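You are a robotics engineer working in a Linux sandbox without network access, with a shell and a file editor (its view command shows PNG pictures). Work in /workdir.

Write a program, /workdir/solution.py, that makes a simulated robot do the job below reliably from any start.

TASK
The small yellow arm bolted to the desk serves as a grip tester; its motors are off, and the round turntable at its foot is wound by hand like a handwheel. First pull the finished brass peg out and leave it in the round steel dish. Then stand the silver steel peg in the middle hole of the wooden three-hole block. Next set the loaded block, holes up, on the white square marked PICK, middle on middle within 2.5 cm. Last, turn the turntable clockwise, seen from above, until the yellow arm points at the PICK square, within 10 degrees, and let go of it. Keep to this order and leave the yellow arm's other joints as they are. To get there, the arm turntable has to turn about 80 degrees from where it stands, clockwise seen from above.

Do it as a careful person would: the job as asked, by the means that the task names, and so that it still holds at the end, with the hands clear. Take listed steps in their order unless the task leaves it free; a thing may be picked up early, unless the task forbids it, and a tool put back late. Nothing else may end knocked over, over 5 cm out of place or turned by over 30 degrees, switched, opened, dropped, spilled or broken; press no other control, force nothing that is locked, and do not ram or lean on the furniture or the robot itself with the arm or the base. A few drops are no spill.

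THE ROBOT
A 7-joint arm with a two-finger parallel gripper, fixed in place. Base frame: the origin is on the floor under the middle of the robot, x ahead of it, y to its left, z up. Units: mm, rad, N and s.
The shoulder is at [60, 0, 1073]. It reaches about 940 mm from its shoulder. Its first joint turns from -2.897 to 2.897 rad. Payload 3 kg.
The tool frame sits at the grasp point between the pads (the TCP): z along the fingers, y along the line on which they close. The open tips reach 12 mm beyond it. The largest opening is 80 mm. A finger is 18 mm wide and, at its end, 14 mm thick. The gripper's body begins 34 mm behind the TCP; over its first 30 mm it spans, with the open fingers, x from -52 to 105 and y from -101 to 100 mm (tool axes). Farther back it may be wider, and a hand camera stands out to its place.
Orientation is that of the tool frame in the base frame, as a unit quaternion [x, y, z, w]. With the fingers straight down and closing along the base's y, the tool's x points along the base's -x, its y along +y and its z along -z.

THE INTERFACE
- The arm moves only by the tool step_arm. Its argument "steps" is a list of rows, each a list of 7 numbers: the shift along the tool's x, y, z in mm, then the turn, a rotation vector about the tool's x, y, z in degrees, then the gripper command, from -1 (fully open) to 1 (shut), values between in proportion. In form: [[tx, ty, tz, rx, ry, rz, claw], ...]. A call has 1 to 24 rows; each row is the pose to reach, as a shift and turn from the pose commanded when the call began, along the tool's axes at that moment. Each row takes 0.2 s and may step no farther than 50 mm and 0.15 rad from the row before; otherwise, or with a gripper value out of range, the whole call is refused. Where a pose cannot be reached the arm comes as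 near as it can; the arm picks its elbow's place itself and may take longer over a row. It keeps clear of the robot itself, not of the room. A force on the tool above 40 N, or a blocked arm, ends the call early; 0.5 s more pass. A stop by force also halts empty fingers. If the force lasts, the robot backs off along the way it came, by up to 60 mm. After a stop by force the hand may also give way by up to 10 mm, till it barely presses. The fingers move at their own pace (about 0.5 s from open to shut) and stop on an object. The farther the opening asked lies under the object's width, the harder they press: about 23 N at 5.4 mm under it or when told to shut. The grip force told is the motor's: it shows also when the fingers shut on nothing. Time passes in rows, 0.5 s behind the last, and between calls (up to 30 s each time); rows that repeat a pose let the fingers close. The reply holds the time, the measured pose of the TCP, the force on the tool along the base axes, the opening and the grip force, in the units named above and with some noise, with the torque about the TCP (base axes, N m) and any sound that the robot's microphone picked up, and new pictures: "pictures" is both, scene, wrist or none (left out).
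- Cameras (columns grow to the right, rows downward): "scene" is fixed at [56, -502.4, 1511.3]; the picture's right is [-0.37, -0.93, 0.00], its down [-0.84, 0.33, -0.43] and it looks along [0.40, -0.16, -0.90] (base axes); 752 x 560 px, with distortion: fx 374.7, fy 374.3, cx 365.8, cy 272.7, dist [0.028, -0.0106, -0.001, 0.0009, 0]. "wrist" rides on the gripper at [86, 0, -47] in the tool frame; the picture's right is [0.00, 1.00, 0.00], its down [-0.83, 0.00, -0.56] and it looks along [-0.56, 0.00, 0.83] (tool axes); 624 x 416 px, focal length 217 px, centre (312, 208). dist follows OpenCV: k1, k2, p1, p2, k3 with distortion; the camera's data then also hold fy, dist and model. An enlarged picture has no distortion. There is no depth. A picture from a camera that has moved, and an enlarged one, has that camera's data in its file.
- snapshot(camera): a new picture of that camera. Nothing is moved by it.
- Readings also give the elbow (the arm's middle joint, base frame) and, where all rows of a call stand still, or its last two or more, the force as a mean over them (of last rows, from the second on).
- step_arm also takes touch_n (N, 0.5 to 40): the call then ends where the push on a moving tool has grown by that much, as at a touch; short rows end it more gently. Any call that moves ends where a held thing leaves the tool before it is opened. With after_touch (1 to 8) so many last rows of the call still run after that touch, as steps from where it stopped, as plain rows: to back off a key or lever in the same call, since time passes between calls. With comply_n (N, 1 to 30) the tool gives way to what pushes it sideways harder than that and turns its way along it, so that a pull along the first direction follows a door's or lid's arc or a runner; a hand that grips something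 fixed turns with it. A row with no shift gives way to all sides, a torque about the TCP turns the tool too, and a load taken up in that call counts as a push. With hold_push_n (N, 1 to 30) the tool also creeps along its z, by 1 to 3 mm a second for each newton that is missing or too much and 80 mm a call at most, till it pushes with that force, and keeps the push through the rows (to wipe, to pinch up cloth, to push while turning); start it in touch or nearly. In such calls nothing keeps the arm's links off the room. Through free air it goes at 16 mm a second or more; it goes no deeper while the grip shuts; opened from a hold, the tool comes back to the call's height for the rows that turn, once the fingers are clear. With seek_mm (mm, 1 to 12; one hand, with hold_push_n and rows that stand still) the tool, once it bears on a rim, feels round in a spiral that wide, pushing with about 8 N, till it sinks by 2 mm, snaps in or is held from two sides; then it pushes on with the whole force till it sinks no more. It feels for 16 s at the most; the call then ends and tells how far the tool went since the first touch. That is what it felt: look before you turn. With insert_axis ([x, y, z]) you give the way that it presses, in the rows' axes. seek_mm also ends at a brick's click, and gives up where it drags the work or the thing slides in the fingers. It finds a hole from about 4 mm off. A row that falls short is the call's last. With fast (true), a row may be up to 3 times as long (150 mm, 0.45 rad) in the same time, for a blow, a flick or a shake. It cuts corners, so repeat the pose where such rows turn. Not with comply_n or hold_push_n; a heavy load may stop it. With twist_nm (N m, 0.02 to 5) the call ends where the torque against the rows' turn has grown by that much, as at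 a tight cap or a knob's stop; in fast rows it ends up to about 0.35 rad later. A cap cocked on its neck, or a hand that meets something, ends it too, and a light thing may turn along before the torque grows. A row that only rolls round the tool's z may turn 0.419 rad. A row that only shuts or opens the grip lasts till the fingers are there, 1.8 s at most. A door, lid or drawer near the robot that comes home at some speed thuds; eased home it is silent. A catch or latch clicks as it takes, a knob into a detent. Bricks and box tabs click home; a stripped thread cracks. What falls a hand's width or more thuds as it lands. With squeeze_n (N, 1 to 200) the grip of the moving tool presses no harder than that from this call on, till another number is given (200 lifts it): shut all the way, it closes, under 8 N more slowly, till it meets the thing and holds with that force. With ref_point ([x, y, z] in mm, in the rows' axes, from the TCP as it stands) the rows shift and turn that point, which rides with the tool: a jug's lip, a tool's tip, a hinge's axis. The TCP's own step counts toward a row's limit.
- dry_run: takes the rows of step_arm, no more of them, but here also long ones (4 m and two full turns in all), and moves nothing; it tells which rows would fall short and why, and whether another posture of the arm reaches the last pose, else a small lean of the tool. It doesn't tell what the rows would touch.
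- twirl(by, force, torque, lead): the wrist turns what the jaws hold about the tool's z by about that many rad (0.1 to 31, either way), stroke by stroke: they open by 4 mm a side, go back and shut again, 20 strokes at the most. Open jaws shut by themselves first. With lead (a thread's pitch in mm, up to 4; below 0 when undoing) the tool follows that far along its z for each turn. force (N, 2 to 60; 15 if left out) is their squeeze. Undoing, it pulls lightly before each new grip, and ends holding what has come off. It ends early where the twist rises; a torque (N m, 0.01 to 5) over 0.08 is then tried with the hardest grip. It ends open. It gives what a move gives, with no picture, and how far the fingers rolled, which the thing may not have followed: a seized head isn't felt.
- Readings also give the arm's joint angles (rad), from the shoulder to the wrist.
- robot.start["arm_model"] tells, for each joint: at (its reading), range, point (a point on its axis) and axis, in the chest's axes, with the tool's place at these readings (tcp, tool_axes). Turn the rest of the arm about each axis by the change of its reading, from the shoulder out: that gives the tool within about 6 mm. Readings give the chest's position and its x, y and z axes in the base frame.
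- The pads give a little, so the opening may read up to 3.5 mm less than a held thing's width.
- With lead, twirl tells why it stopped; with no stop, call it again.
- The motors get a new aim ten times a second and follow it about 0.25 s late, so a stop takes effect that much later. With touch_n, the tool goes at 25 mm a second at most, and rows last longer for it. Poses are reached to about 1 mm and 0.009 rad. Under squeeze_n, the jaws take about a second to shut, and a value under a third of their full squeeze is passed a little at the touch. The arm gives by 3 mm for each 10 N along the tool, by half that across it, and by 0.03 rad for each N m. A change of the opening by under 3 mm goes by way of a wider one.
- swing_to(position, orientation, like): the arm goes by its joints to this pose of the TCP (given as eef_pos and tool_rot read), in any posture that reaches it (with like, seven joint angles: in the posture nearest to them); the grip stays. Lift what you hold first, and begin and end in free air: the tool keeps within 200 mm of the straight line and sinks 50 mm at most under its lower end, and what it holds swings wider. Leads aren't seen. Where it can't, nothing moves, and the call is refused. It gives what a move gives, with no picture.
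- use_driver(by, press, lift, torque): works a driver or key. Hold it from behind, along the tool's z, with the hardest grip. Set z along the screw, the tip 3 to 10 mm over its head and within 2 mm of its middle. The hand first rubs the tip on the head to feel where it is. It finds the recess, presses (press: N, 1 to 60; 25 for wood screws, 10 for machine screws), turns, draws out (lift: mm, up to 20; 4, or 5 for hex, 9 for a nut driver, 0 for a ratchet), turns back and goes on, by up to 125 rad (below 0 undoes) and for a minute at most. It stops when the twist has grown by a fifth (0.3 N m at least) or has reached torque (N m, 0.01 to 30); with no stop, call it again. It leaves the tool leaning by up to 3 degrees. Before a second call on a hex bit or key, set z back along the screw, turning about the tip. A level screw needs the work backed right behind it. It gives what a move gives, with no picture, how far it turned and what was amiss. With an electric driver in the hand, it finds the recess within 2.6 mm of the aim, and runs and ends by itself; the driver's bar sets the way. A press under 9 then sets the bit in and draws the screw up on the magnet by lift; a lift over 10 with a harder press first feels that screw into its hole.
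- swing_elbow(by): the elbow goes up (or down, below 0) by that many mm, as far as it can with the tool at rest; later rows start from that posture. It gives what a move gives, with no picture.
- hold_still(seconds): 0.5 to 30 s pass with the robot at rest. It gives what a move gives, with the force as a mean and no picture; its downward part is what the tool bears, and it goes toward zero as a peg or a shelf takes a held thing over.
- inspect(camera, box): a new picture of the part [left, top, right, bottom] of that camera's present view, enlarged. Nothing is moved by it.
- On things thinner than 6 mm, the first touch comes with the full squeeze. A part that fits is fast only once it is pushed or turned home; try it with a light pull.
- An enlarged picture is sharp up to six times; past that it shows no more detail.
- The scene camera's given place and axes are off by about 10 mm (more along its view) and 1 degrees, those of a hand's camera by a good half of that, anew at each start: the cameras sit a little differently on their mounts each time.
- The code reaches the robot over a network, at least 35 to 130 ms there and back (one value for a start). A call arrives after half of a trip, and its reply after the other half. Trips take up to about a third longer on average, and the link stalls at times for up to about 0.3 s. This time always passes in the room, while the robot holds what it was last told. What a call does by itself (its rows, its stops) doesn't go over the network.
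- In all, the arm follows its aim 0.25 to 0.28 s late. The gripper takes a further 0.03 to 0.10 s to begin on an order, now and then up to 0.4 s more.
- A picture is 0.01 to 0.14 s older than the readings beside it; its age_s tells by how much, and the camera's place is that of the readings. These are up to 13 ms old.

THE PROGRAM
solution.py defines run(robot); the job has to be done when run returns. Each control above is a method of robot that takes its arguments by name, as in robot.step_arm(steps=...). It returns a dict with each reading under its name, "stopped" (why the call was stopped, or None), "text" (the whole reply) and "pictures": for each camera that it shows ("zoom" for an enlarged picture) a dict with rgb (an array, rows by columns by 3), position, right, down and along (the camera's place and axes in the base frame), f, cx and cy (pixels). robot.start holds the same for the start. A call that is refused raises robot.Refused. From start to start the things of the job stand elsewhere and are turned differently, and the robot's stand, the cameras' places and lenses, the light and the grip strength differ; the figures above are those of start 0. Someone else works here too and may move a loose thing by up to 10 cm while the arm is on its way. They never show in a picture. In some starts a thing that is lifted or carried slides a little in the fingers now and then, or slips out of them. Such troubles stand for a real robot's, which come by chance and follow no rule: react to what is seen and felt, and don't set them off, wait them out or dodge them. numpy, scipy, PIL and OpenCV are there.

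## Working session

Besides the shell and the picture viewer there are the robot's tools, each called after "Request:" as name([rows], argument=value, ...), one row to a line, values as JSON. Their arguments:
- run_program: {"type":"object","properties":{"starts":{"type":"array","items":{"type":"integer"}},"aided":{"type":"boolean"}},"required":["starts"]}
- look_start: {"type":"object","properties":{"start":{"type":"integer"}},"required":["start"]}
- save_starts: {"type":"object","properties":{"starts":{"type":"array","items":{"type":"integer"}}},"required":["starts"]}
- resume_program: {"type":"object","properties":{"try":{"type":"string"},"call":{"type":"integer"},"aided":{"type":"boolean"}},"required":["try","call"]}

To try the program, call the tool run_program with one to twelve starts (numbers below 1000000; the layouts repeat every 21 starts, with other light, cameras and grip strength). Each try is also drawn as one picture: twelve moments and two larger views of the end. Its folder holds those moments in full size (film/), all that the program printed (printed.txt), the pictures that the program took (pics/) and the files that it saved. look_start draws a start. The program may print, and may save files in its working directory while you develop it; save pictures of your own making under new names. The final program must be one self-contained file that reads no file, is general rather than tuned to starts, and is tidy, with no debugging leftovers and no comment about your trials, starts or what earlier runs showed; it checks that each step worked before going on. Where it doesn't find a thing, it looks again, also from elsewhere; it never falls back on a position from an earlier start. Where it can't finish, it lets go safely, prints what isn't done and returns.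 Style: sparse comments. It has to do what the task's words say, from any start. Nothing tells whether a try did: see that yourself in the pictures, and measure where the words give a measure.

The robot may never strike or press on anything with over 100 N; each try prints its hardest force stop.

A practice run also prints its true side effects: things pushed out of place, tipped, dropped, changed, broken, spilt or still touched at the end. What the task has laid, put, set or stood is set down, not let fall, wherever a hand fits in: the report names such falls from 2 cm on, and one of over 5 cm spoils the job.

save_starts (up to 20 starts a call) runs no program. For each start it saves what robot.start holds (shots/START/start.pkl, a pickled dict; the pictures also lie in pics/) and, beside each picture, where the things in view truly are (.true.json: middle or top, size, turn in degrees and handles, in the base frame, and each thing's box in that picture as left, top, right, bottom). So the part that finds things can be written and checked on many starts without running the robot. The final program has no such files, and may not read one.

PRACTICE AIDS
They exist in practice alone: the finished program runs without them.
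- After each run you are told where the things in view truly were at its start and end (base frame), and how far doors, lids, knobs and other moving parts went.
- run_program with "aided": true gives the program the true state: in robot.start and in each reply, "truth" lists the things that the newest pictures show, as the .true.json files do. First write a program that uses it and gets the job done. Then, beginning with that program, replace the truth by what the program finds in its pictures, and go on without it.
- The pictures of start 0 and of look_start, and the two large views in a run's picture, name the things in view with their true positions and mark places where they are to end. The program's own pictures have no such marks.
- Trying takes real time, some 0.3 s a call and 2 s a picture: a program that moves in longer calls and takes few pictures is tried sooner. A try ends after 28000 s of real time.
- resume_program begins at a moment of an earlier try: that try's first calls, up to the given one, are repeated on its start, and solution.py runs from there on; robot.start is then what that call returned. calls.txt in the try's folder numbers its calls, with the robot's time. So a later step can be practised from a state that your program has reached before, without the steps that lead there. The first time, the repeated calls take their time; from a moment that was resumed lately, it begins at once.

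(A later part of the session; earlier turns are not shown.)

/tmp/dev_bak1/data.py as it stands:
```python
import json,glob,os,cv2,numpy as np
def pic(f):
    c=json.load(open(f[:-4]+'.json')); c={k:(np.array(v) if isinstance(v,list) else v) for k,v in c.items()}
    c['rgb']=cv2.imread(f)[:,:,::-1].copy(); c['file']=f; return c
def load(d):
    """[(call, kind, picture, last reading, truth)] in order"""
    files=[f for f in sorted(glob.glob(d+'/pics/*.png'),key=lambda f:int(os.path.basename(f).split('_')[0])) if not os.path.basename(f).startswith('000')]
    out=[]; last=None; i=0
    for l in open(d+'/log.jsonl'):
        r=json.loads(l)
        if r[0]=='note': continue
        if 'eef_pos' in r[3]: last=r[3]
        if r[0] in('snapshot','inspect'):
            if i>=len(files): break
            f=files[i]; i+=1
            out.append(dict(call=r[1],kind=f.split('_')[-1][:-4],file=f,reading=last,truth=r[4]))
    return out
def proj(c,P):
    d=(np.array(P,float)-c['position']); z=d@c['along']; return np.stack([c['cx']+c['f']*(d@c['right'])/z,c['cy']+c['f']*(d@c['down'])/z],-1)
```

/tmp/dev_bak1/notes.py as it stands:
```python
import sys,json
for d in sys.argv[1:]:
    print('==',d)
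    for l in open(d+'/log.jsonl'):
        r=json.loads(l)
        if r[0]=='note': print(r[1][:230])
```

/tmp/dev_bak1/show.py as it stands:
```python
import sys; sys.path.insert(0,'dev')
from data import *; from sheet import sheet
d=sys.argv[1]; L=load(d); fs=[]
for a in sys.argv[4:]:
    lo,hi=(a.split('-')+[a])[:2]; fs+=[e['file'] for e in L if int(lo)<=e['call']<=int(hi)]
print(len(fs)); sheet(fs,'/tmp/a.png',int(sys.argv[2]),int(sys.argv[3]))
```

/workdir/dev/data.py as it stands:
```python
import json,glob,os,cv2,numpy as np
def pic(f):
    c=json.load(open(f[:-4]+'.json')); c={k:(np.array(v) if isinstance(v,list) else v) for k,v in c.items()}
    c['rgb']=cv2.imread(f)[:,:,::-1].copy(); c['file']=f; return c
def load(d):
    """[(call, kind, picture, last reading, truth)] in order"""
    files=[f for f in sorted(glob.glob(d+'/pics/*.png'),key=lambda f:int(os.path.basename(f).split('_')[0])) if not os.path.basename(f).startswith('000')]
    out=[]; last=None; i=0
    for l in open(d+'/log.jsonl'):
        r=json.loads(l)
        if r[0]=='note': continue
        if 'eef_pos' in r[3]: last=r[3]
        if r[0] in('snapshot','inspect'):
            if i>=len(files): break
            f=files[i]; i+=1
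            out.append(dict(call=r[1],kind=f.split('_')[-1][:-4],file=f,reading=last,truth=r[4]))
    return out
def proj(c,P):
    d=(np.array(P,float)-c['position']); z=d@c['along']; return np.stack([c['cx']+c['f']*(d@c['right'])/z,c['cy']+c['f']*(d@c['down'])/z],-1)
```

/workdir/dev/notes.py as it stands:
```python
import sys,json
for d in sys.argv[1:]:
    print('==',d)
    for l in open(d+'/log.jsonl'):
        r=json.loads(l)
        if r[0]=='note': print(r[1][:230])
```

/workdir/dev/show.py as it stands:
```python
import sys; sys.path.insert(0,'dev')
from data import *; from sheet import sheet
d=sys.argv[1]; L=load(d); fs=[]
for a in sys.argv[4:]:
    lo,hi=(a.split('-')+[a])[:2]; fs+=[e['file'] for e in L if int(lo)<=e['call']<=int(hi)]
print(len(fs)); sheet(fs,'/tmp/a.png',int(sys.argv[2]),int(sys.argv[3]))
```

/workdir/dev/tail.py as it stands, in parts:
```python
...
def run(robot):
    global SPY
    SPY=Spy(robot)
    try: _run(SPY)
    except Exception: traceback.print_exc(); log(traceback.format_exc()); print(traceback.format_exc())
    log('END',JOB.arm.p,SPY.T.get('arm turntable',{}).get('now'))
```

Request:
run_program(starts=[7,9,10,11,12,14], aided=true)

```text
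start 7: the program ran to its end; ended at 699 s after 401 calls; force stops 0; side effects: none; picture: runs/015_start7/film.png
truly, at the start (base frame, mm): brass peg middle [434.0, 368.0, 796.0], turned -90.0 degrees; steel parts dish middle [810.0, 308.0, 777.0], turned -87.0 degrees; steel peg middle [590.0, 360.0, 790.0], turned -90.0 degrees; peg hole b top [434.0, 318.0, 766.0], turned -90.0 degrees; peg block middle [434.0, 318.0, 773.0], turned -90.0 degrees; pick sticker top [720.0, 130.0, 760.0], turned -90.0 degrees; arm turntable middle [950.0, 130.0, 852.0], turned to 80.0 degrees (shut 0.0, open 90.0); emergency stop knob middle [690.0, 380.0, 836.0], slid to 0.0 (shut 0.0, open 7.0)
truly, at the end (base frame, mm): brass peg middle [762.0, 263.0, 767.0], turned -67.0 degrees; steel parts dish middle [812.0, 300.0, 777.0], turned -108.0 degrees; steel peg middle [590.0, 360.0, 790.0], turned -90.0 degrees; peg hole b top [434.0, 318.0, 766.0], turned -90.0 degrees; peg block middle [434.0, 318.0, 773.0], turned -90.0 degrees; pick sticker top [720.0, 130.0, 760.0], turned -90.0 degrees; arm turntable middle [950.0, 130.0, 852.0], turned to 80.0 degrees (shut 0.0, open 90.0); emergency stop knob middle [690.0, 380.0, 836.0], slid to 0.0 (shut 0.0, open 7.0); test cube middle [605.0, 30.0, 772.0], turned -99.0 degrees; bench scale tare button middle [914.0, 310.0, 779.0], slid to -0.0 (shut 0.0, open 2.0); test cube middle [613.0, -42.0, 772.0], turned -85.0 degrees; upper arm link middle [941.0, 80.0, 948.0], turned to 35.0 degrees (shut 0.0, open 85.0); test cube middle [605.0, -114.0, 772.0], turned -71.0 degrees; bench scale middle [1000.0, 365.0, 769.0], turned -90.0 degrees; left gripper jaw middle [886.0, -78.0, 924.0], slid to 0.0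 (shut 0.0, open 21.0); forearm link middle [922.0, -29.0, 998.0], turned to 55.0 degrees (shut 0.0, open 120.0)
truly, parts that move: arm turntable turns from 0 (shut) to 90 (open) degrees: 80 at the start, 80 to 80 on the way, 80 at the end; emergency stop knob slides from 0 (shut) to 7 (open) mm: 0 at the start, 0 to 0 on the way, 0 at the end; forearm link turns from 0 (shut) to 120 (open) degrees: 55 at the start, 55 to 55 on the way, 55 at the end; upper arm link turns from 0 (shut) to 85 (open) degrees: 35 at the start, 35 to 35 on the way, 35 at the end; left gripper jaw slides from 0 (shut) to 21 (open) mm: 0 at the start, 0 to 0 on the way, 0 at the end; arm wrist link turns from 0 (shut) to 90 (open) degrees: 90 at the start, 90 to 90 on the way, 90 at the end; right gripper jaw slides from 0 (shut) to 21 (open) mm: 0 at the start, 0 to 0 on the way, 0 at the end; bench scale tare button slides from 0 (shut) to 2 (open) mm: -0 at the start, -0 to -0 on the way, -0 at the end
", line 1520, in f
    try: return old(self,*a,**k)
                ~~~^^^^^^^^^^^^^
  File "solution.py", line 1282, in move_brass
    self.take("brass", self.peg_grasps(((20, 36), (20, 30), (20, 20))))
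    ~~~~~~~~~^^^^^^^^^^^^^^^^^^^^^^^^^^^^^^^^^^^^^^^^^^^^^^^^^^^^^^^^^^
  File "solution.py", line 1147, in take
    thing = self.examine(name)
  File "solution.py", line 1060, in examine
    pose = self.choose(self.viewpoints(self.things[name]))[1]
           ~~~~~~~~~~~^^^^^^^^^^^^^^^^^^^^^^^^^^^^^^^^^^^^
  File "solution.py", line 1514, in f
    t=time.time(); r=old(self,*a,**k); fn(self,r,time.time()-t,*a); return r
                     ~~~^^^^^^^^^^^^^
  File "solution.py", line 833, in choose
    if way is not None and self.arm.can_follow(*way, option[1]):
                           ~~~~~~~~~~~~~~~~~~~^^^^^^^^^^^^^^^^^
  File "solution.py", line 245, in can_follow
    reply = self.robot.dry_run(steps=self.rows(path[-24:]))
  File "solution.py", line 1499, in f
    if s.n>LIMIT: raise RuntimeError('dev call limit')
                  ^^^^^^^^^^^^^^^^^^^^^^^^^^^^^^^^^^^^
RuntimeError: dev call limit
Traceback (most recent call last):
  File "solution.py", line 1568, in run
    try: _run(SPY)
         ~~~~^^^^^
  File "solution.py", line 1465, in run
    job.do()
    ~~~~~~^^
  File "solution.py", line 1455, in do
    step()
    ~~~~^^
  File "solution.py", line 1520, in f
    try: return old(self,*a,**k)
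                ~~~^^^^^^^^^^^^^
  File "solution.py", line 1282, in move_brass
    self.take("brass", self.peg_grasps(((20, 36), (20, 30), (20, 20))))
    ~~~~~~~~~^^^^^^^^^^^^^^^^^^^^^^^^^^^^^^^^^^^^^^^^^^^^^^^^^^^^^^^^^^
  File "solution.py", line 1147, in take
    thing = self.examine(name)
  File "solution.py", line 1060, in examine
    pose = self.choose(self.viewpoints(self.things[name]))[1]
           ~~~~~~~~~~~^^^^^^^^^^^^^^^^^^^^^^^^^^^^^^^^^^^^
  File "solution.py", line 1514, in f
    t=time.time(); r=old(self,*a,**k); fn(self,r,time.time()-t,*a); return r
                     ~~~^^^^^^^^^^^^^
  File "solution.py", line 833, in choose
    if way is not None and self.arm.can_follow(*way, option[1]):
                           ~~~~~~~~~~~~~~~~~~~^^^^^^^^^^^^^^^^^
  File "solution.py", line 245, in can_follow
    reply = self.robot.dry_run(steps=self.rows(path[-24:]))
  File "solution.py", line 1499, in f
    if s.n>LIMIT: raise RuntimeError('dev call limit')
                  ^^^^^^^^^^^^^^^^^^^^^^^^^^^^^^^^^^^^
RuntimeError: dev call limit

start 9: the program ran to its end; ended at 519 s after 401 calls; force stops 0; side effects: none; picture: runs/015_start9/film.png
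truly, at the start (base frame, mm): brass peg middle [615.0, 128.0, 796.0], turned -90.0 degrees; steel parts dish middle [787.0, 282.0, 777.0], turned 58.0 degrees; steel peg middle [590.0, 260.0, 790.0], turned -90.0 degrees; peg hole b top [615.0, 78.0, 766.0], turned -90.0 degrees; peg block middle [615.0, 78.0, 773.0], turned -90.0 degrees; pick sticker top [720.0, 30.0, 760.0], turned -90.0 degrees; arm turntable middle [950.0, 30.0, 852.0], turned to 80.0 degrees (shut 0.0, open 90.0); emergency stop knob middle [690.0, 280.0, 836.0], slid to 0.0 (shut 0.0, open 7.0)
truly, at the end (base frame, mm): brass peg middle [788.0, 280.0, 778.0], turned -165.0 degrees; steel parts dish middle [787.0, 282.0, 777.0], turned 58.0 degrees; steel peg middle [738.0, 37.0, 796.0], turned -89.0 degrees; peg hole b top [738.0, 36.0, 766.0], turned -89.0 degrees; peg block middle [738.0, 36.0, 773.0], turned -89.0 degrees; pick sticker top [720.0, 30.0, 760.0], turned -90.0 degrees; arm turntable middle [950.0, 30.0, 852.0], turned to 80.0 degrees (shut 0.0, open 90.0); upper arm link middle [941.0, -20.0, 948.0], turned to 35.0 degrees (shut 0.0, open 85.0); test cube middle [602.0, -83.0, 772.0], turned -106.0 degrees; test cube middle [613.0, -142.0, 772.0], turned -85.0 degrees; emergency stop knob middle [690.0, 280.0, 836.0], slid to 0.0 (shut 0.0, open 7.0); bench scale tare button middle [914.0, 210.0, 779.0], slid to -0.0 (shut 0.0, open 2.0); test cube middle [605.0, -214.0, 772.0], turned -71.0 degrees; test cube middle [613.0, -286.0, 772.0], turned -57.0 degrees; bench scale middle [1000.0, 265.0, 769.0], turned -90.0 degrees
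truly, parts that move: arm turntable turns from 0 (shut) to 90 (open) degrees: 80 at the start, 80 to 80 on the way, 80 at the end; emergency stop knob slides from 0 (shut) to 7 (open) mm: 0 at the start, 0 to 0 on the way, 0 at the end; upper arm link turns from 0 (shut) to 85 (open) degrees: 35 at the start, 35 to 35 on the way, 35 at the end; left gripper jaw slides from 0 (shut) to 21 (open) mm: 0 at the start, 0 to 0 on the way, 0 at the end; arm wrist link turns from 0 (shut) to 90 (open) degrees: 90 at the start, 90 to 90 on the way, 90 at the end; forearm link turns from 0 (shut) to 120 (open) degrees: 55 at the start, 55 to 55 on the way, 55 at the end; bench scale tare button slides from 0 (shut) to 2 (open) mm: -0 at the start, -0 to -0 on the way, -0 at the end; right gripper jaw slides from 0 (shut) to 21 (open) mm: 0 at the start, 0 to 0 on the way, 0 at the end
b.do()
    ~~~~~~^^
  File "solution.py", line 1455, in do
    step()
    ~~~~^^
  File "solution.py", line 1520, in f
    try: return old(self,*a,**k)
                ~~~^^^^^^^^^^^^^
  File "solution.py", line 1369, in move_block
    self.take("block", grasps)
    ~~~~~~~~~^^^^^^^^^^^^^^^^^
  File "solution.py", line 1151, in take
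    self.travel((pose[0] + hover * UP, tool(tilt_and_heading(*pose)[1])))
    ~~~~~~~~~~~^^^^^^^^^^^^^^^^^^^^^^^^^^^^^^^^^^^^^^^^^^^^^^^^^^^^^^^^^^
  File "solution.py", line 841, in travel
    self.arm.go(*way, goal, step=30 if self.holding else 45)
    ~~~~~~~~~~~^^^^^^^^^^^^^^^^^^^^^^^^^^^^^^^^^^^^^^^^^^^^^
  File "solution.py", line 208, in go
    if not self.step(chain([self.aim, *poses], step, turn_step)):
           ~~~~~~~~~^^^^^^^^^^^^^^^^^^^^^^^^^^^^^^^^^^^^^^^^^^^^
  File "solution.py", line 200, in step
    self.read(self.robot.step_arm(steps=self.rows(part), **options))
              ~~~~~~~~~~~~~~~~~~~^^^^^^^^^^^^^^^^^^^^^^^^^^^^^^^^^^
  File "solution.py", line 1499, in f
    if s.n>LIMIT: raise RuntimeError('dev call limit')
                  ^^^^^^^^^^^^^^^^^^^^^^^^^^^^^^^^^^^^
RuntimeError: dev call limit
Traceback (most recent call last):
  File "solution.py", line 1568, in run
    try: _run(SPY)
         ~~~~^^^^^
  File "solution.py", line 1465, in run
    job.do()
    ~~~~~~^^
  File "solution.py", line 1455, in do
    step()
    ~~~~^^
  File "solution.py", line 1520, in f
    try: return old(self,*a,**k)
                ~~~^^^^^^^^^^^^^
  File "solution.py", line 1369, in move_block
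    self.take("block", grasps)
    ~~~~~~~~~^^^^^^^^^^^^^^^^^
  File "solution.py", line 1151, in take
    self.travel((pose[0] + hover * UP, tool(tilt_and_heading(*pose)[1])))
    ~~~~~~~~~~~^^^^^^^^^^^^^^^^^^^^^^^^^^^^^^^^^^^^^^^^^^^^^^^^^^^^^^^^^^
  File "solution.py", line 841, in travel
    self.arm.go(*way, goal, step=30 if self.holding else 45)
    ~~~~~~~~~~~^^^^^^^^^^^^^^^^^^^^^^^^^^^^^^^^^^^^^^^^^^^^^
  File "solution.py", line 208, in go
    if not self.step(chain([self.aim, *poses], step, turn_step)):
           ~~~~~~~~~^^^^^^^^^^^^^^^^^^^^^^^^^^^^^^^^^^^^^^^^^^^^
  File "solution.py", line 200, in step
    self.read(self.robot.step_arm(steps=self.rows(part), **options))
              ~~~~~~~~~~~~~~~~~~~^^^^^^^^^^^^^^^^^^^^^^^^^^^^^^^^^^
  File "solution.py", line 1499, in f
    if s.n>LIMIT: raise RuntimeError('dev call limit')
                  ^^^^^^^^^^^^^^^^^^^^^^^^^^^^^^^^^^^^
RuntimeError: dev call limit

start 10: the program ran to its end; ended at 269 s after 207 calls; force stops 0; side effects: none; picture: runs/015_start10/film.png
truly, at the start (base frame, mm): brass peg middle [475.0, 383.0, 796.0], turned -90.0 degrees; steel parts dish middle [758.0, 325.0, 777.0], turned -90.0 degrees; steel peg middle [540.0, 310.0, 790.0], turned -90.0 degrees; peg hole b top [475.0, 333.0, 766.0], turned -90.0 degrees; peg block middle [475.0, 333.0, 773.0], turned -90.0 degrees; pick sticker top [670.0, 80.0, 760.0], turned -90.0 degrees; arm turntable middle [900.0, 80.0, 852.0], turned to 80.0 degrees (shut 0.0, open 90.0); emergency stop knob middle [640.0, 330.0, 836.0], slid to 0.0 (shut 0.0, open 7.0)
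truly, at the end (base frame, mm): brass peg middle [761.0, 321.0, 778.0], turned 60.0 degrees; steel parts dish middle [758.0, 325.0, 777.0], turned -90.0 degrees; steel peg middle [669.0, 79.0, 796.0], turned -91.0 degrees; peg hole b top [670.0, 80.0, 766.0], turned -90.0 degrees; peg block middle [670.0, 80.0, 773.0], turned -90.0 degrees; pick sticker top [670.0, 80.0, 760.0], turned -90.0 degrees; arm turntable middle [900.0, 80.0, 852.0], turned to 2.3 degrees (shut 0.0, open 90.0); arm wrist link middle [684.0, 71.0, 962.0], turned to 90.0 degrees (shut 0.0, open 90.0); forearm link middle [738.0, 73.0, 997.0], turned to 55.3 degrees (shut 0.0, open 120.0); right gripper jaw middle [685.0, 44.0, 922.0], slid to 0.0 (shut 0.0, open 21.0); left gripper jaw middle [683.0, 98.0, 922.0], slid to 0.0 (shut 0.0, open 21.0); upper arm link middle [849.0, 78.0, 948.0], turned to 35.2 degrees (shut 0.0, open 85.0); test cube middle [563.0, -92.0, 772.0], turned -85.0 degrees; test cube middle [555.0, -20.0, 772.0], turned -99.0 degrees; test cube middle [555.0, -164.0, 772.0], turned -71.0 degrees; test cube middle [563.0, -236.0, 772.0], turned -57.0 degrees
truly, parts that move: arm turntable turns from 0 (shut) to 90 (open) degrees: 80 at the start, 2.3 to 80 on the way, 2.3 at the end; emergency stop knob slides from 0 (shut) to 7 (open) mm: 0 at the start, 0 to 0 on the way, 0 at the end; forearm link turns from 0 (shut) to 120 (open) degrees: 55 at the start, 55 to 55.3 on the way, 55.3 at the end; upper arm link turns from 0 (shut) to 85 (open) degrees: 35 at the start, 35 to 35.2 on the way, 35.2 at the end; left gripper jaw slides from 0 (shut) to 21 (open) mm: 0 at the start, 0 to 0 on the way, 0 at the end; arm wrist link turns from 0 (shut) to 90 (open) degrees: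 90 at the start, 90 to 90 on the way, 90 at the end; bench scale tare button slides from 0 (shut) to 2 (open) mm: -0 at the start, -0 to -0 on the way, -0 at the end; right gripper jaw slides from 0 (shut) to 21 (open) mm: 0 at the start, 0 to 0 on the way, 0 at the end
Looking again: scenario.
Done.

start 11: the program ran to its end; ended at 558 s after 369 calls; force stops 0; side effects: none; picture: runs/015_start11/film.png
truly, at the start (base frame, mm): brass peg middle [498.0, 71.0, 796.0], turned -90.0 degrees; steel parts dish middle [746.0, 248.0, 777.0], turned -29.0 degrees; steel peg middle [540.0, 310.0, 790.0], turned -90.0 degrees; peg hole b top [498.0, 21.0, 766.0], turned -90.0 degrees; peg block middle [498.0, 21.0, 773.0], turned -90.0 degrees; pick sticker top [670.0, 80.0, 760.0], turned -90.0 degrees; arm turntable middle [900.0, 80.0, 852.0], turned to 80.0 degrees (shut 0.0, open 90.0); emergency stop knob middle [640.0, 330.0, 836.0], slid to 0.0 (shut 0.0, open 7.0)
truly, at the end (base frame, mm): brass peg middle [743.0, 251.0, 778.0], turned -135.0 degrees; steel parts dish middle [746.0, 248.0, 777.0], turned -29.0 degrees; steel peg middle [650.0, 403.0, 767.0], turned 53.0 degrees; peg hole b top [498.0, 22.0, 766.0], turned -90.0 degrees; peg block middle [498.0, 22.0, 773.0], turned -90.0 degrees; pick sticker top [670.0, 80.0, 760.0], turned -90.0 degrees; arm turntable middle [900.0, 80.0, 852.0], turned to 80.0 degrees (shut 0.0, open 90.0); forearm link middle [872.0, -79.0, 998.0], turned to 55.0 degrees (shut 0.0, open 120.0); left gripper jaw middle [836.0, -128.0, 924.0], slid to 0.0 (shut 0.0, open 21.0); arm wrist link middle [862.0, -133.0, 963.0], turned to 90.0 degrees (shut 0.0, open 90.0); upper arm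 link middle [891.0, 30.0, 948.0], turned to 35.0 degrees (shut 0.0, open 85.0); right gripper jaw middle [889.0, -137.0, 924.0], slid to 0.0 (shut 0.0, open 21.0); test cube middle [563.0, -92.0, 772.0], turned -85.0 degrees; test cube middle [555.0, -20.0, 772.0], turned -99.0 degrees; test cube middle [555.0, -164.0, 772.0], turned -71.0 degrees; test cube middle [563.0, -236.0, 772.0], turned -57.0 degrees
truly, parts that move: arm turntable turns from 0 (shut) to 90 (open) degrees: 80 at the start, 80 to 80 on the way, 80 at the end; emergency stop knob slides from 0 (shut) to 7 (open) mm: 0 at the start, 0 to 0 on the way, 0 at the end; forearm link turns from 0 (shut) to 120 (open) degrees: 55 at the start, 55 to 55 on the way, 55 at the end; upper arm link turns from 0 (shut) to 85 (open) degrees: 35 at the start, 35 to 35 on the way, 35 at the end; left gripper jaw slides from 0 (shut) to 21 (open) mm: 0 at the start, 0 to 0 on the way, 0 at the end; arm wrist link turns from 0 (shut) to 90 (open) degrees: 90 at the start, 90 to 90 on the way, 90 at the end; bench scale tare button slides from 0 (shut) to 2 (open) mm: -0 at the start, -0 to -0 on the way, -0 at the end; right gripper jaw slides from 0 (shut) to 21 (open) mm: 0 at the start, 0 to 0 on the way, 0 at the end
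Looking again: scenario.
Looking again: no way to get there.
Looking again: no way to get there.
Looking again: no way to get there.
Looking again: no way to get there.
Looking again: no way to get there.
Looking again: no way to get there.
Looking again: no way to get there.
Looking again: no way to get there.
Looking again: no way to get there.
Looking again: no way to get there.
Looking again: no way to get there.
Looking again: no way to get there.
Looking again: no way to get there.
Looking again: no way to get there.
Looking again: no way to get there.
Looking again: no way to get there.
Looking again: no way to get there.
Looking again: no way to get there.
Stopped: too many attempts.
Not done: the steel peg is not in the middle hole; the block is not on the PICK square; the yellow arm does not point at the PICK square.

start 12: the program ran to its end; ended at 273 s after 216 calls; force stops 0; side effects: none; picture: runs/015_start12/film.png
truly, at the start (base frame, mm): brass peg middle [601.0, 309.0, 796.0], turned -90.0 degrees; steel parts dish middle [791.0, 374.0, 777.0], turned 163.0 degrees; steel peg middle [590.0, 360.0, 790.0], turned -90.0 degrees; peg hole b top [601.0, 259.0, 766.0], turned -90.0 degrees; peg block middle [601.0, 259.0, 773.0], turned -90.0 degrees; pick sticker top [720.0, 130.0, 760.0], turned -90.0 degrees; arm turntable middle [950.0, 130.0, 852.0], turned to 80.0 degrees (shut 0.0, open 90.0); test cube middle [605.0, 30.0, 772.0], turned -99.0 degrees; test cube middle [613.0, -42.0, 772.0], turned -85.0 degrees; test cube middle [605.0, -114.0, 772.0], turned -71.0 degrees; test cube middle [613.0, -186.0, 772.0], turned -57.0 degrees
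truly, at the end (base frame, mm): brass peg middle [787.0, 369.0, 778.0], turned -107.0 degrees; steel parts dish middle [791.0, 374.0, 777.0], turned 163.0 degrees; steel peg middle [720.0, 130.0, 796.0], turned -91.0 degrees; peg hole b top [720.0, 130.0, 766.0], turned -90.0 degrees; peg block middle [720.0, 130.0, 773.0], turned -90.0 degrees; pick sticker top [720.0, 130.0, 760.0], turned -90.0 degrees; arm turntable middle [950.0, 130.0, 852.0], turned to 1.7 degrees (shut 0.0, open 90.0); forearm link middle [788.0, 125.0, 997.0], turned to 55.3 degrees (shut 0.0, open 120.0); arm wrist link middle [734.0, 123.0, 962.0], turned to 90.0 degrees (shut 0.0, open 90.0); right gripper jaw middle [735.0, 97.0, 922.0], slid to 0.0 (shut 0.0, open 21.0); left gripper jaw middle [734.0, 150.0, 922.0], slid to 0.0 (shut 0.0, open 21.0); upper arm link middle [899.0, 128.0, 948.0], turned to 35.2 degrees (shut 0.0, open 85.0); test cube middle [613.0, -42.0, 772.0], turned -85.0 degrees; test cube middle [605.0, 30.0, 772.0], turned -99.0 degrees; test cube middle [605.0, -114.0, 772.0], turned -71.0 degrees; test cube middle [613.0, -186.0, 772.0], turned -57.0 degrees
truly, parts that move: arm turntable turns from 0 (shut) to 90 (open) degrees: 80 at the start, 1.7 to 80 on the way, 1.7 at the end; forearm link turns from 0 (shut) to 120 (open) degrees: 55 at the start, 55 to 55.3 on the way, 55.3 at the end; left gripper jaw slides from 0 (shut) to 21 (open) mm: 0 at the start, 0 to 0 on the way, 0 at the end; arm wrist link turns from 0 (shut) to 90 (open) degrees: 90 at the start, 90 to 90 on the way, 90 at the end; upper arm link turns from 0 (shut) to 85 (open) degrees: 35 at the start, 35 to 35.2 on the way, 35.2 at the end; emergency stop knob slides from 0 (shut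) to 7 (open) mm: 0 at the start, 0 to 0 on the way, 0 at the end; bench scale tare button slides from 0 (shut) to 2 (open) mm: -0 at the start, -0 to -0 on the way, -0 at the end; right gripper jaw slides from 0 (shut) to 21 (open) mm: 0 at the start, 0 to 0 on the way, 0 at the end
Looking again: scenario.
Done.

start 14: the program ran to its end; ended at 381 s after 301 calls; force stops 0; side effects: none; picture: runs/015_start14/film.png
truly, at the start (base frame, mm): brass peg middle [621.0, 192.0, 796.0], turned -90.0 degrees; steel parts dish middle [809.0, 274.0, 777.0], turned 177.0 degrees; steel peg middle [590.0, 310.0, 790.0], turned -90.0 degrees; peg hole b top [621.0, 142.0, 766.0], turned -90.0 degrees; peg block middle [621.0, 142.0, 773.0], turned -90.0 degrees; pick sticker top [720.0, 80.0, 760.0], turned -90.0 degrees; arm turntable middle [950.0, 80.0, 852.0], turned to 80.0 degrees (shut 0.0, open 90.0); test cube middle [605.0, -20.0, 772.0], turned -99.0 degrees; test cube middle [613.0, -92.0, 772.0], turned -85.0 degrees; test cube middle [605.0, -164.0, 772.0], turned -71.0 degrees; test cube middle [613.0, -236.0, 772.0], turned -57.0 degrees
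truly, at the end (base frame, mm): brass peg middle [813.0, 277.0, 778.0], turned 180.0 degrees; steel parts dish middle [809.0, 274.0, 777.0], turned 177.0 degrees; steel peg middle [721.0, 81.0, 796.0], turned 179.0 degrees; peg hole b top [720.0, 81.0, 766.0], turned -90.0 degrees; peg block middle [720.0, 81.0, 773.0], turned -90.0 degrees; pick sticker top [720.0, 80.0, 760.0], turned -90.0 degrees; arm turntable middle [950.0, 80.0, 852.0], turned to 2.1 degrees (shut 0.0, open 90.0); forearm link middle [788.0, 74.0, 997.0], turned to 55.3 degrees (shut 0.0, open 120.0); arm wrist link middle [734.0, 72.0, 962.0], turned to 90.0 degrees (shut 0.0, open 90.0); upper arm link middle [899.0, 78.0, 948.0], turned to 35.2 degrees (shut 0.0, open 85.0); right gripper jaw middle [735.0, 45.0, 922.0], slid to 0.0 (shut 0.0, open 21.0); left gripper jaw middle [733.0, 99.0, 922.0], slid to 0.0 (shut 0.0, open 21.0); test cube middle [605.0, -20.0, 772.0], turned -99.0 degrees; test cube middle [613.0, -92.0, 772.0], turned -85.0 degrees; sponge middle [1070.0, -140.0, 776.0]; test cube middle [605.0, -164.0, 772.0], turned -71.0 degrees
truly, parts that move: arm turntable turns from 0 (shut) to 90 (open) degrees: 80 at the start, 2.1 to 80 on the way, 2.1 at the end; forearm link turns from 0 (shut) to 120 (open) degrees: 55 at the start, 55 to 55.3 on the way, 55.3 at the end; left gripper jaw slides from 0 (shut) to 21 (open) mm: 0 at the start, 0 to 0 on the way, 0 at the end; arm wrist link turns from 0 (shut) to 90 (open) degrees: 90 at the start, 90 to 90 on the way, 90 at the end; upper arm link turns from 0 (shut) to 85 (open) degrees: 35 at the start, 35 to 35.2 on the way, 35.2 at the end; emergency stop knob slides from 0 (shut) to 7 (open) mm: 0 at the start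, 0 to 0 on the way, 0 at the end; bench scale tare button slides from 0 (shut) to 2 (open) mm: -0 at the start, -0 to -0 on the way, -0 at the end; right gripper jaw slides from 0 (shut) to 21 (open) mm: 0 at the start, 0 to 0 on the way, 0 at the end
Looking again: scenario.
Done.
```

```bash
cd /workdir; sed -i 's/except Exception: traceback.print_exc(); log(traceback.format_exc()); print(traceback.format_exc())/except Exception as e: log(traceback.format_exc()[-900:]); print("CRASH",repr(e))/' dev/tail.py; python3 dev/notes.py runs/015_start7 | grep -v "^\[[0-9]*\]      " | sed -n 1,75p | cut -c1-170
```

```text
== runs/015_start7
[19]   heading agreement 0.47
[19] stock 6.3s clutter 1871 theta 81.57 80.0 pick [-0.1 -0.2  0. ] mount [ 4.2  2.9 -4.3]
[31]   heading agreement 0.47
[31] stock 4.9s clutter 1963 theta 81.75 80.0 pick [ 0.1 -0.2  0. ] mount [ 2.2  1.1 -5. ]
[31] >> move_brass
[36]   measure brass True  err [0.1 0.  0. ] yaw -0.1 sc 0.95 col 0.90 shown 1.00
[37]   choose 0.9s cost 0 of 18 [434.1 368.  816. ] head -0 tilt 36 32
[41]   measure brass True  err [-0.3  0.2  0. ] yaw -0.4 sc 0.99 col 0.95 shown 1.00
[43]   feel False [ -0.   -0.  -35.1] went [  0.4   0.  -35.3] z 815.8
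[47]   in_hand 0.99 [-0.5  0.1  0.4] [-0.1 -0.   0. ]
[47]   held [11.8  0.  15.8] tilt 0.0 true [11.  -0.3 15.7] 0
[48]   choose 1.6s cost 8 of 19 [812.1 287.9 798.8] head -90 tilt 28
[49] STOPPED stopped in row 18: the held thing left the tool; the commanded pose is now the measured one [-0.8, -0.8, -2.9]
[49] !! move_brass Retry('a move was stopped: stopped in row 18: the held thing left the tool; the commanded pose is now the measured one')
[49] >> free_hand
[51] >> survey
[65]   heading agreement 0.46
[65] stock 5.4s clutter 2168 theta 81.75 80.0 pick [ 0.1 -0.2  0. ] mount [ 2.2  1.1 -5. ]
[65] >> move_brass
[70]   measure brass True lying err [-0.1  0.   0. ] yaw -89.8 sc 0.99 col 0.95 shown 1.00
[70] >> drag brass
[72]   choose 1.1s cost 218 of 93 [762.8 269.8 789.4] head 120 tilt 20 [-77.9 -45.    0. ]
[74]   feel True [ -0.  -0. -33.] went [ 0.5 -0.6 -4.6] z 808.2
[75] MOVED steel parts dish [810.0, 309.0, 777.0] -> [812.0, 306.0, 777.0] -93.0 0
[80]   GLANCE moved brass [683.3 229.1 767. ] -> [763.3 264.1 767. ] lying err [-0.7 -0.9  0. ] yaw -44.0 sc 0.84
[81]   measure brass True lying err [-0.1  0.   0. ] yaw -41.4 sc 0.97 col 0.97 shown 1.00
[81] >> drag brass
[83]   choose 1.2s cost 222 of 93 [763.9 265.  787. ] head 60 tilt 0 [-77.9 -45.    0. ]
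[85]   feel True [ -0.  -0. -33.] went [ 0.5 -0.1 -4.1] z 805.9
[91]   GLANCE moved brass [685.3 219.9 767. ] -> [762.8 264.9 767. ] lying err [-1.2 -0.1  0. ] yaw 11.0 sc 0.87
[92]   measure brass True lying err [0.9 0.1 0. ] yaw 14.5 sc 0.94 col 0.97 shown 1.00
[93]   choose 1.1s cost 141 of 20 [773.9 257.1 775. ] head -42 tilt 0 32
[97]   measure brass True lying err [0.5 0.2 0. ] yaw 13.3 sc 0.96 col 0.87 shown 1.00
[99]   feel True [ -0.   -0.  -34.1] went [ -0.1   0.4 -25.8] z 783.3
[99] !! move_brass Retry('the fingers met something on the way to the brass peg')
[99] >> free_hand
[101] >> survey
[114]   heading agreement 0.50
[114] stock 4.5s clutter 2314 theta 81.75 80.0 pick [ 0.1 -0.2  0. ] mount [ 2.2  1.1 -5. ]
[114] >> move_brass
[119]   measure brass True lying err [0.8 0.4 0. ] yaw 13.7 sc 1.00 col 0.93 shown 1.00
[119] >> drag brass
[121]   choose 1.2s cost 222 of 93 [764.8 265.4 787. ] head 30 tilt 0 [-77.9 -45.    0. ]
[123]   feel True [ -0.  -0. -33.] went [ 0.1  0.1 -5.8] z 805.8
[129]   GLANCE moved brass [687.3 220.6 767. ] -> [762.3 265.6 767. ] lying err [-1.7  0.6  0. ] yaw -21.0 sc 0.80
[130]   measure brass True lying err [0.3 0.1 0. ] yaw -17.9 sc 0.96 col 0.96 shown 1.00
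[130] >> drag brass
[132]   choose 1.2s cost 222 of 93 [764.3 265.1 787. ] head 90 tilt 0 [-77.9 -45.    0. ]
[134]   feel True [ -0.  -0. -33.] went [-0.5 -0.2 -6.5] z 806.0
[140]   GLANCE moved brass [686.9 219.7 767. ] -> [764.4 264.7 767. ] lying err [ 0.4 -0.3  0. ] yaw -49.0 sc 0.80
[141]   measure brass True lying err [ 0.2 -0.   0. ] yaw -46.0 sc 0.96 col 0.97 shown 1.00
[142]   choose 1.4s cost 157 of 20 [773.1 256.9 775. ] head 138 tilt 0 32
[146]   measure brass True lying err [ 0.7 -0.5  0. ] yaw -46.7 sc 0.92 col 0.78 shown 1.00
[148]   feel True [ -0.   -0.  -34.5] went [  0.6   0.4 -26. ] z 783.5
[148] !! move_brass Retry('the fingers met something on the way to the brass peg')
[148] >> free_hand
[150] >> survey
[162]   heading agreement 0.47
[162] stock 4.1s clutter 2187 theta 81.75 80.0 pick [ 0.1 -0.2  0. ] mount [ 2.2  1.1 -5. ]
[162] >> move_brass
[167]   measure brass True lying err [ 0.3 -0.1  0. ] yaw -46.8 sc 0.99 col 0.95 shown 1.00
[167] >> drag brass
[169]   choose 1.3s cost 222 of 93 [768.1 262.7 789.4] head -30 tilt 20 [-77.9 -45.    0. ]
[171]   feel True [ -0.  -0. -33.] went [ 0.1  0.2 -5.5] z 808.0
[177]   GLANCE moved brass [695.6 214.8 767. ] -> [763.1 264.8 767. ] lying err [-0.9 -0.2  0. ] yaw 0.0 sc 0.84
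[178]   measure brass True lying err [ 0.2 -0.4  0. ] yaw 2.3 sc 0.97 col 0.96 shown 1.00
[178] >> drag brass
[180]   choose 0.8s cost 222 of 93 [764.2 264.6 787. ] head 0 tilt 0 [-77.9 -45.    0. ]
[182]   feel True [ -0.  -0. -33.] went [ 0.  -0.5 -6.5] z 805.7
[188]   GLANCE moved brass [685.9 220.  767. ] -> [763.4 265.  767. ] lying err [-0.6  0.   0. ] yaw -1.0 sc 0.79
[189]   measure brass True lying err [ 0.1 -0.3  0. ] yaw 1.4 sc 0.97 col 0.97 shown 1.00
[190]   choose 1.0s cost 182 of 20 [764.1 264.7 775. ] head 137 tilt 0 32
[194]   measure brass True lying err [ 0.8 -0.3  0. ] yaw 0.9 sc 0.92 col 0.79 shown 1.00
[196]   feel True [ -0.   -0.  -33.6] went [  0.4  -1.  -25.3] z 783.3
```

```bash
cd /workdir; python3 dev/show.py runs/015_start7 3 620 69 70 80 81 96 97; python3 dev/notes.py runs/015_start11 | grep -v "^\[[0-9]*\]      " | sed -n 24,46p | cut -c1-250;  python3 dev/notes.py runs/015_start9 | grep -v "^\[[0-9]*\]      " | grep -v "in_hand\|heading ag" | sed -n 20,125p | cut -c1-170
```

```text
6
[81]   in_hand 0.80 [-1.4  0.1  0.4] [-0.2  0.   0. ]
[81]   held [-0.4 -0.   7.7] tilt 0.4 true [-2.3 -0.4  8.2] 0
[82]   choose 2.6s cost 334 of 12 [617.5 379.9 822.5] head 0 tilt 24
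[84]   feel True [ -0.  -0. -30.] went [  0.1   0.8 -28.2] z 826.6
[88] SCENARIO ('steel', 'stop', 0, 0) {'name': 'steel peg', 'centre': [650.0, 403.0, 767.0], 'size': [14.0, 14.0, 60.0], 'yaw': 53.0, 'tilt': 90, 'foot_top_z': [760.0, 774.0]}
[88] !! move_steel Retry('scenario')
[88] >> free_hand
[90] >> survey
[103]   heading agreement 0.42
[103] stock 10.3s clutter 2038 theta 81.57 80.0 pick [-0.2 -0.1  0. ] mount [ -3.9   0.3 -13.7]
[103] >> move_steel
[103] !! move_steel Retry('no way to get there')
[103] >> free_hand
[105] >> survey
[119]   heading agreement 0.45
[119] stock 7.9s clutter 2169 theta 81.57 80.0 pick [-0.2 -0.1  0. ] mount [ -3.9   0.3 -13.7]
[119] >> move_steel
[119] !! move_steel Retry('no way to get there')
[119] >> free_hand
[121] >> survey
[134]   heading agreement 0.39
[134] stock 7.4s clutter 1998 theta 81.57 80.0 pick [-0.2 -0.1  0. ] mount [ -3.9   0.3 -13.7]
[134] >> move_steel
[79]   feel False [ -0.   -0.  -33.7] went [ -1.2  -1.6 -32.2] z 798.5
[83]   held [-1.4  0.   8.4] tilt 0.5 true [-2.2  0.2  7.8] 0
[84]   choose 5.3s cost 129 of 3 [578.1 105.  800.5] head 29 tilt 24
[86]   feel False [ -0.  -0. -30.] went [ -1.    1.1 -27.2] z 802.2
[90] SCENARIO ('steel', 'block', 25, 0.5) {'name': 'steel peg', 'centre': [577.0, 113.0, 784.0], 'size': [14.0, 14.0, 60.0], 'yaw': -70.0, 'tilt': 56, 'foot_top_z': [760.
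[90] !! move_steel Retry('scenario')
[90] >> free_hand
[92] >> survey
[105] stock 7.9s clutter 2133 theta 81.47 80.0 pick [-0.4  0.1  0. ] mount [ 5.2  1.9 -7.8]
[105] >> move_steel
[110]   measure steel True leaning 53/56 err [-0.3  0.7 -1.2] yaw 86.0 sc 0.85 col 0.96 shown 1.00
[110] >> drag steel
[112]   choose 1.4s cost 17 of 120 [572.8 116.9 799. ] head -0 tilt 20 [-45.   77.9   0. ]
[114]   feel True [ -0.  -0. -33.] went [ -0.3   0.6 -16.7] z 806.5
[120]   GLANCE moved steel [521.9 195.6 767. ] -> [576.9 140.6 790. ]  err [-1.1 26.6  6. ] yaw -4.0 sc 0.77
[121]   measure steel True  err [-1.8 27.   6. ] yaw -38.2 sc 0.63 col 0.82 shown 1.00
[122]   choose 1.0s cost 44 of 12 [576.2 141.  804. ] head -19 tilt 0 32
[125]   GLANCE moved steel [576.2 141.  790. ] -> [578.7 116.  782.2] leaning 57/56 err [ 0.7  2.  -1.8] yaw 101.0 sc 0.88
[126]   measure steel True leaning 40/56 err [-26.    1.5  -3.3] yaw -142.6 sc 0.71 col 0.82 shown 0.75
[127]   choose 1.5s cost 80 of 20 [570.7 107.6 783. ] head 21 tilt 0 24
[131]   measure steel True leaning 37/56 err [-19.5  -7.9   2.2] yaw -86.8 sc 0.65 col 0.55 shown 0.59
[133]   feel False [ -0.   -0.  -33.2] went [  1.7  -0.5 -31.5] z 786.2
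[137]   held [-8.8  0.   3.2] tilt 56.5 true [-8.6  0.3  0.9] 55
[137] >> set_down
[138]   choose 3.9s cost 4 of 107 [490.9 106.6 774.6] head 21 tilt 34
[141]   held [-8.8  0.   3.2] tilt 89.8 true [-9.1 -0.1  1.6] 88
[144]   feel True [ -0.   -0.  -21.1] went [  1.2   0.  -10.6] z 775.1
[146] >> move_steel
[151]   measure steel True lying err [0.3 0.2 0. ] yaw -88.8 sc 0.92 col 0.99 shown 1.00
[151] >> stand_steel_up
[152]   choose 1.0s cost 0 of 24 [480.6 102.4 775.5] head 22 tilt 18 32
[156]   measure steel True lying err [-0.2  0.4  0. ] yaw -89.8 sc 0.99 col 1.00 shown 1.00
[158]   feel False [ -0.  -0. -33.] went [ -0.5  -0.7 -32.5] z 776.0
[162]   held [-14.6   0.   14.1] tilt 90.0 true [-15.1  -0.3  13.7] 90
[162] >> set_down
[162] !! set_down Retry('no way to get there')
[162] >> free_hand
[163] >> set_down
[164]   choose 2.0s cost 3 of 100 [461.9  95.1 776. ] head 21 tilt 18
[167]   held [-14.6   0.   14.1] tilt 89.9 true [-15.2   0.1  13.7] 90
[170]   feel True [ -0.   -0.  -19.1] went [ 0.1  0.8 -9.2] z 775.9
[172] >> survey
[185] stock 7.8s clutter 2156 theta 81.47 80.0 pick [-0.4  0.1  0. ] mount [ 5.2  1.9 -7.8]
[185] >> move_steel
[190]   measure steel True lying err [-0.2 -0.2  0. ] yaw -89.5 sc 0.99 col 0.99 shown 1.00
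[190] >> stand_steel_up
[191]   choose 1.0s cost 0 of 24 [463.   95.2 775.5] head 22 tilt 18 32
[195]   measure steel True lying err [-0.8 -0.6  0. ] yaw -90.0 sc 0.99 col 1.00 shown 1.00
[199]   feel False [ -0.   -0.  -34.2] went [  1.3   1.2 -35.1] z 774.6
[203]   held [-13.1  -0.   12.4] tilt 90.0 true [-13.3   0.5  13.1] 90
[203] >> set_down
[203] !! set_down Retry('no way to get there')
[203] >> free_hand
[204] >> set_down
[205]   choose 1.8s cost 3 of 100 [447.1  89.6 774.8] head 21 tilt 18
[208]   held [-13.1  -0.   12.4] tilt 90.0 true [-14.   -0.5  12.9] 90
[211]   feel True [ -0.   -0.  -20.4] went [  0.2   0.4 -10.2] z 775.0
[213] >> survey
[226] stock 5.9s clutter 2102 theta 81.97 80.0 pick [-0.4  0.1  0. ] mount [ 5.2  1.9 -7.8]
[226] >> move_steel
[231]   measure steel True lying err [-0.6 -0.2  0. ] yaw -89.2 sc 0.98 col 0.98 shown 1.00
[231] >> stand_steel_up
[232]   choose 1.2s cost 0 of 24 [445.6  89.4 775.5] head 21 tilt 18 32
[236]   measure steel True lying err [-0.9 -0.1  0. ] yaw -89.4 sc 0.99 col 1.00 shown 1.00
[240]   feel False [ -0.   -0.  -34.5] went [  0.7  -0.4 -35.7] z 774.3
[244]   held [-14.4   0.   12.3] tilt 90.0 true [-14.4   0.4  12.8] 90
[244] >> set_down
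[245]   choose 1.8s cost 19 of 107 [452.4  90.  807.5] head 20 tilt 72
[248]   held [-17.5   0.1  13.8] tilt 0.1 true [-15.1   0.1  12.4] 180
[251]   feel True [ -0.  -0. -19.] went [-1.1 -0.1 -8.2] z 808.3
[253] >> move_steel
[258]   measure steel True  err [-0.8  0.3  0. ] yaw -0.0 sc 0.99 col 1.00 shown 1.00
[259]   choose 0.8s cost 0 of 16 [445.2  88.3 797. ] head 20 tilt 0 32
[263]   measure steel True  err [-1.1  0.1  0. ] yaw 0.0 sc 0.96 col 1.00 shown 1.00
[267]   feel False [ -0.   -0.  -33.6] went [ -1.4   0.1 -32.3] z 798.3
[271]   held [-2.4 -0.   8.3] tilt 0.1 true [-2.8  0.3  7.9] 180
[272]   choose 0.9s cost 31 of 4 [613.2  78.1 824.3] head -0 tilt 0
[275]   held [-2.4 -0.   8.3] tilt 0.1 true [-3.8 -0.6  7.7] 180
[277]   measure block True  err [-0.5  0.3] yaw -0.1 sc 0.74 col 0.88 shown 0.89
[280]   held [-2.4 -0.   8.3] tilt 0.3 true [-3.6  0.3  8. ] 180
[280]   foot shift [-0.8 -0.2 -0. ]
[280]   measure block True  err [-0.1  0.2] yaw -0.2 sc 0.77 col 0.66 shown 0.44
[285]   feel False [ -0.   -0.  -12.8] went [ -0.6  -0.1 -11.8] z 816.3
[286]   feel True [ -0.  -0. -18.] went [ -0.2   1.2 -12.1] z 804.2
[293]   measure steel True  err [-0.2 -0.4  0. ] yaw -0.3 sc 0.99 col 1.00 shown 1.00
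[293] >> move_block
[298]   measure block True  err [-0.4  0.4] yaw -0.3 sc 0.91 col 0.61 shown 0.44
[299]   choose 0.9s cost 22 of 30 [618.6 121.4 777. ] head 89 tilt 0 72
[303]   measure block True  err [-0.6  0.3] yaw -0.1 sc 0.86 col 0.44 shown 0.44
[307]   feel False [ -0.   -0.  -25.7] went [  0.4   0.2 -25. ] z 777.7
[311]   held [43.6  0.   4.7] tilt 0.1 true [43.9 -0.2  5. ] 0
[312]   choose 1.5s cost 0 of 21 [720.3  73.8 777.8] head 89 tilt 0
[315]   held [43.6  0.   4.7] tilt 0.1 true [44.1 -0.5  5.1] 0
[318]   feel True [ -0.   -0.  -19.6] went [ 1.7  0.3 -9.6] z 777.8
[325]   measure block True  err [-0.1  0.5] yaw 0.2 sc 0.87 col 0.49 shown 0.44
[326]   measure steel True  err [-0.1 -0.4  0. ] yaw 0.8 sc 0.98 col 0.99 shown 1.00
[326] >> wind
[329] MOVED steel peg [721.0, 31.0, 796.0] -> [744.0, 39.0, 796.0] -90.0 180
[329] MOVED peg block [721.0, 30.0, 773.0] -> [745.0, 39.0, 773.0] -90.0 0
[329]   feel True [ 33.3  -4.5 -11.8] went [28.7 -5.6  1.3] z 859.1
[330] STOPPED stopped in row 3: the arm was blocked; the commanded pose is now the measured one [-0.1, 0.5, -0.2]
[331] >> survey
[345] stock 11.7s clutter 2039 theta 81.97 80.0 pick [-0.4  0.1  0. ] mount [ 5.2  1.9 -7.8]
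[345] >> move_block
[350]   measure block True  err [-0.7  0. ] yaw -0.4 sc 0.90 col 0.53 shown 0.44
[351]   choose 1.1s cost 22 of 30 [744.6  83.  777. ] head 90 tilt 0 72
```

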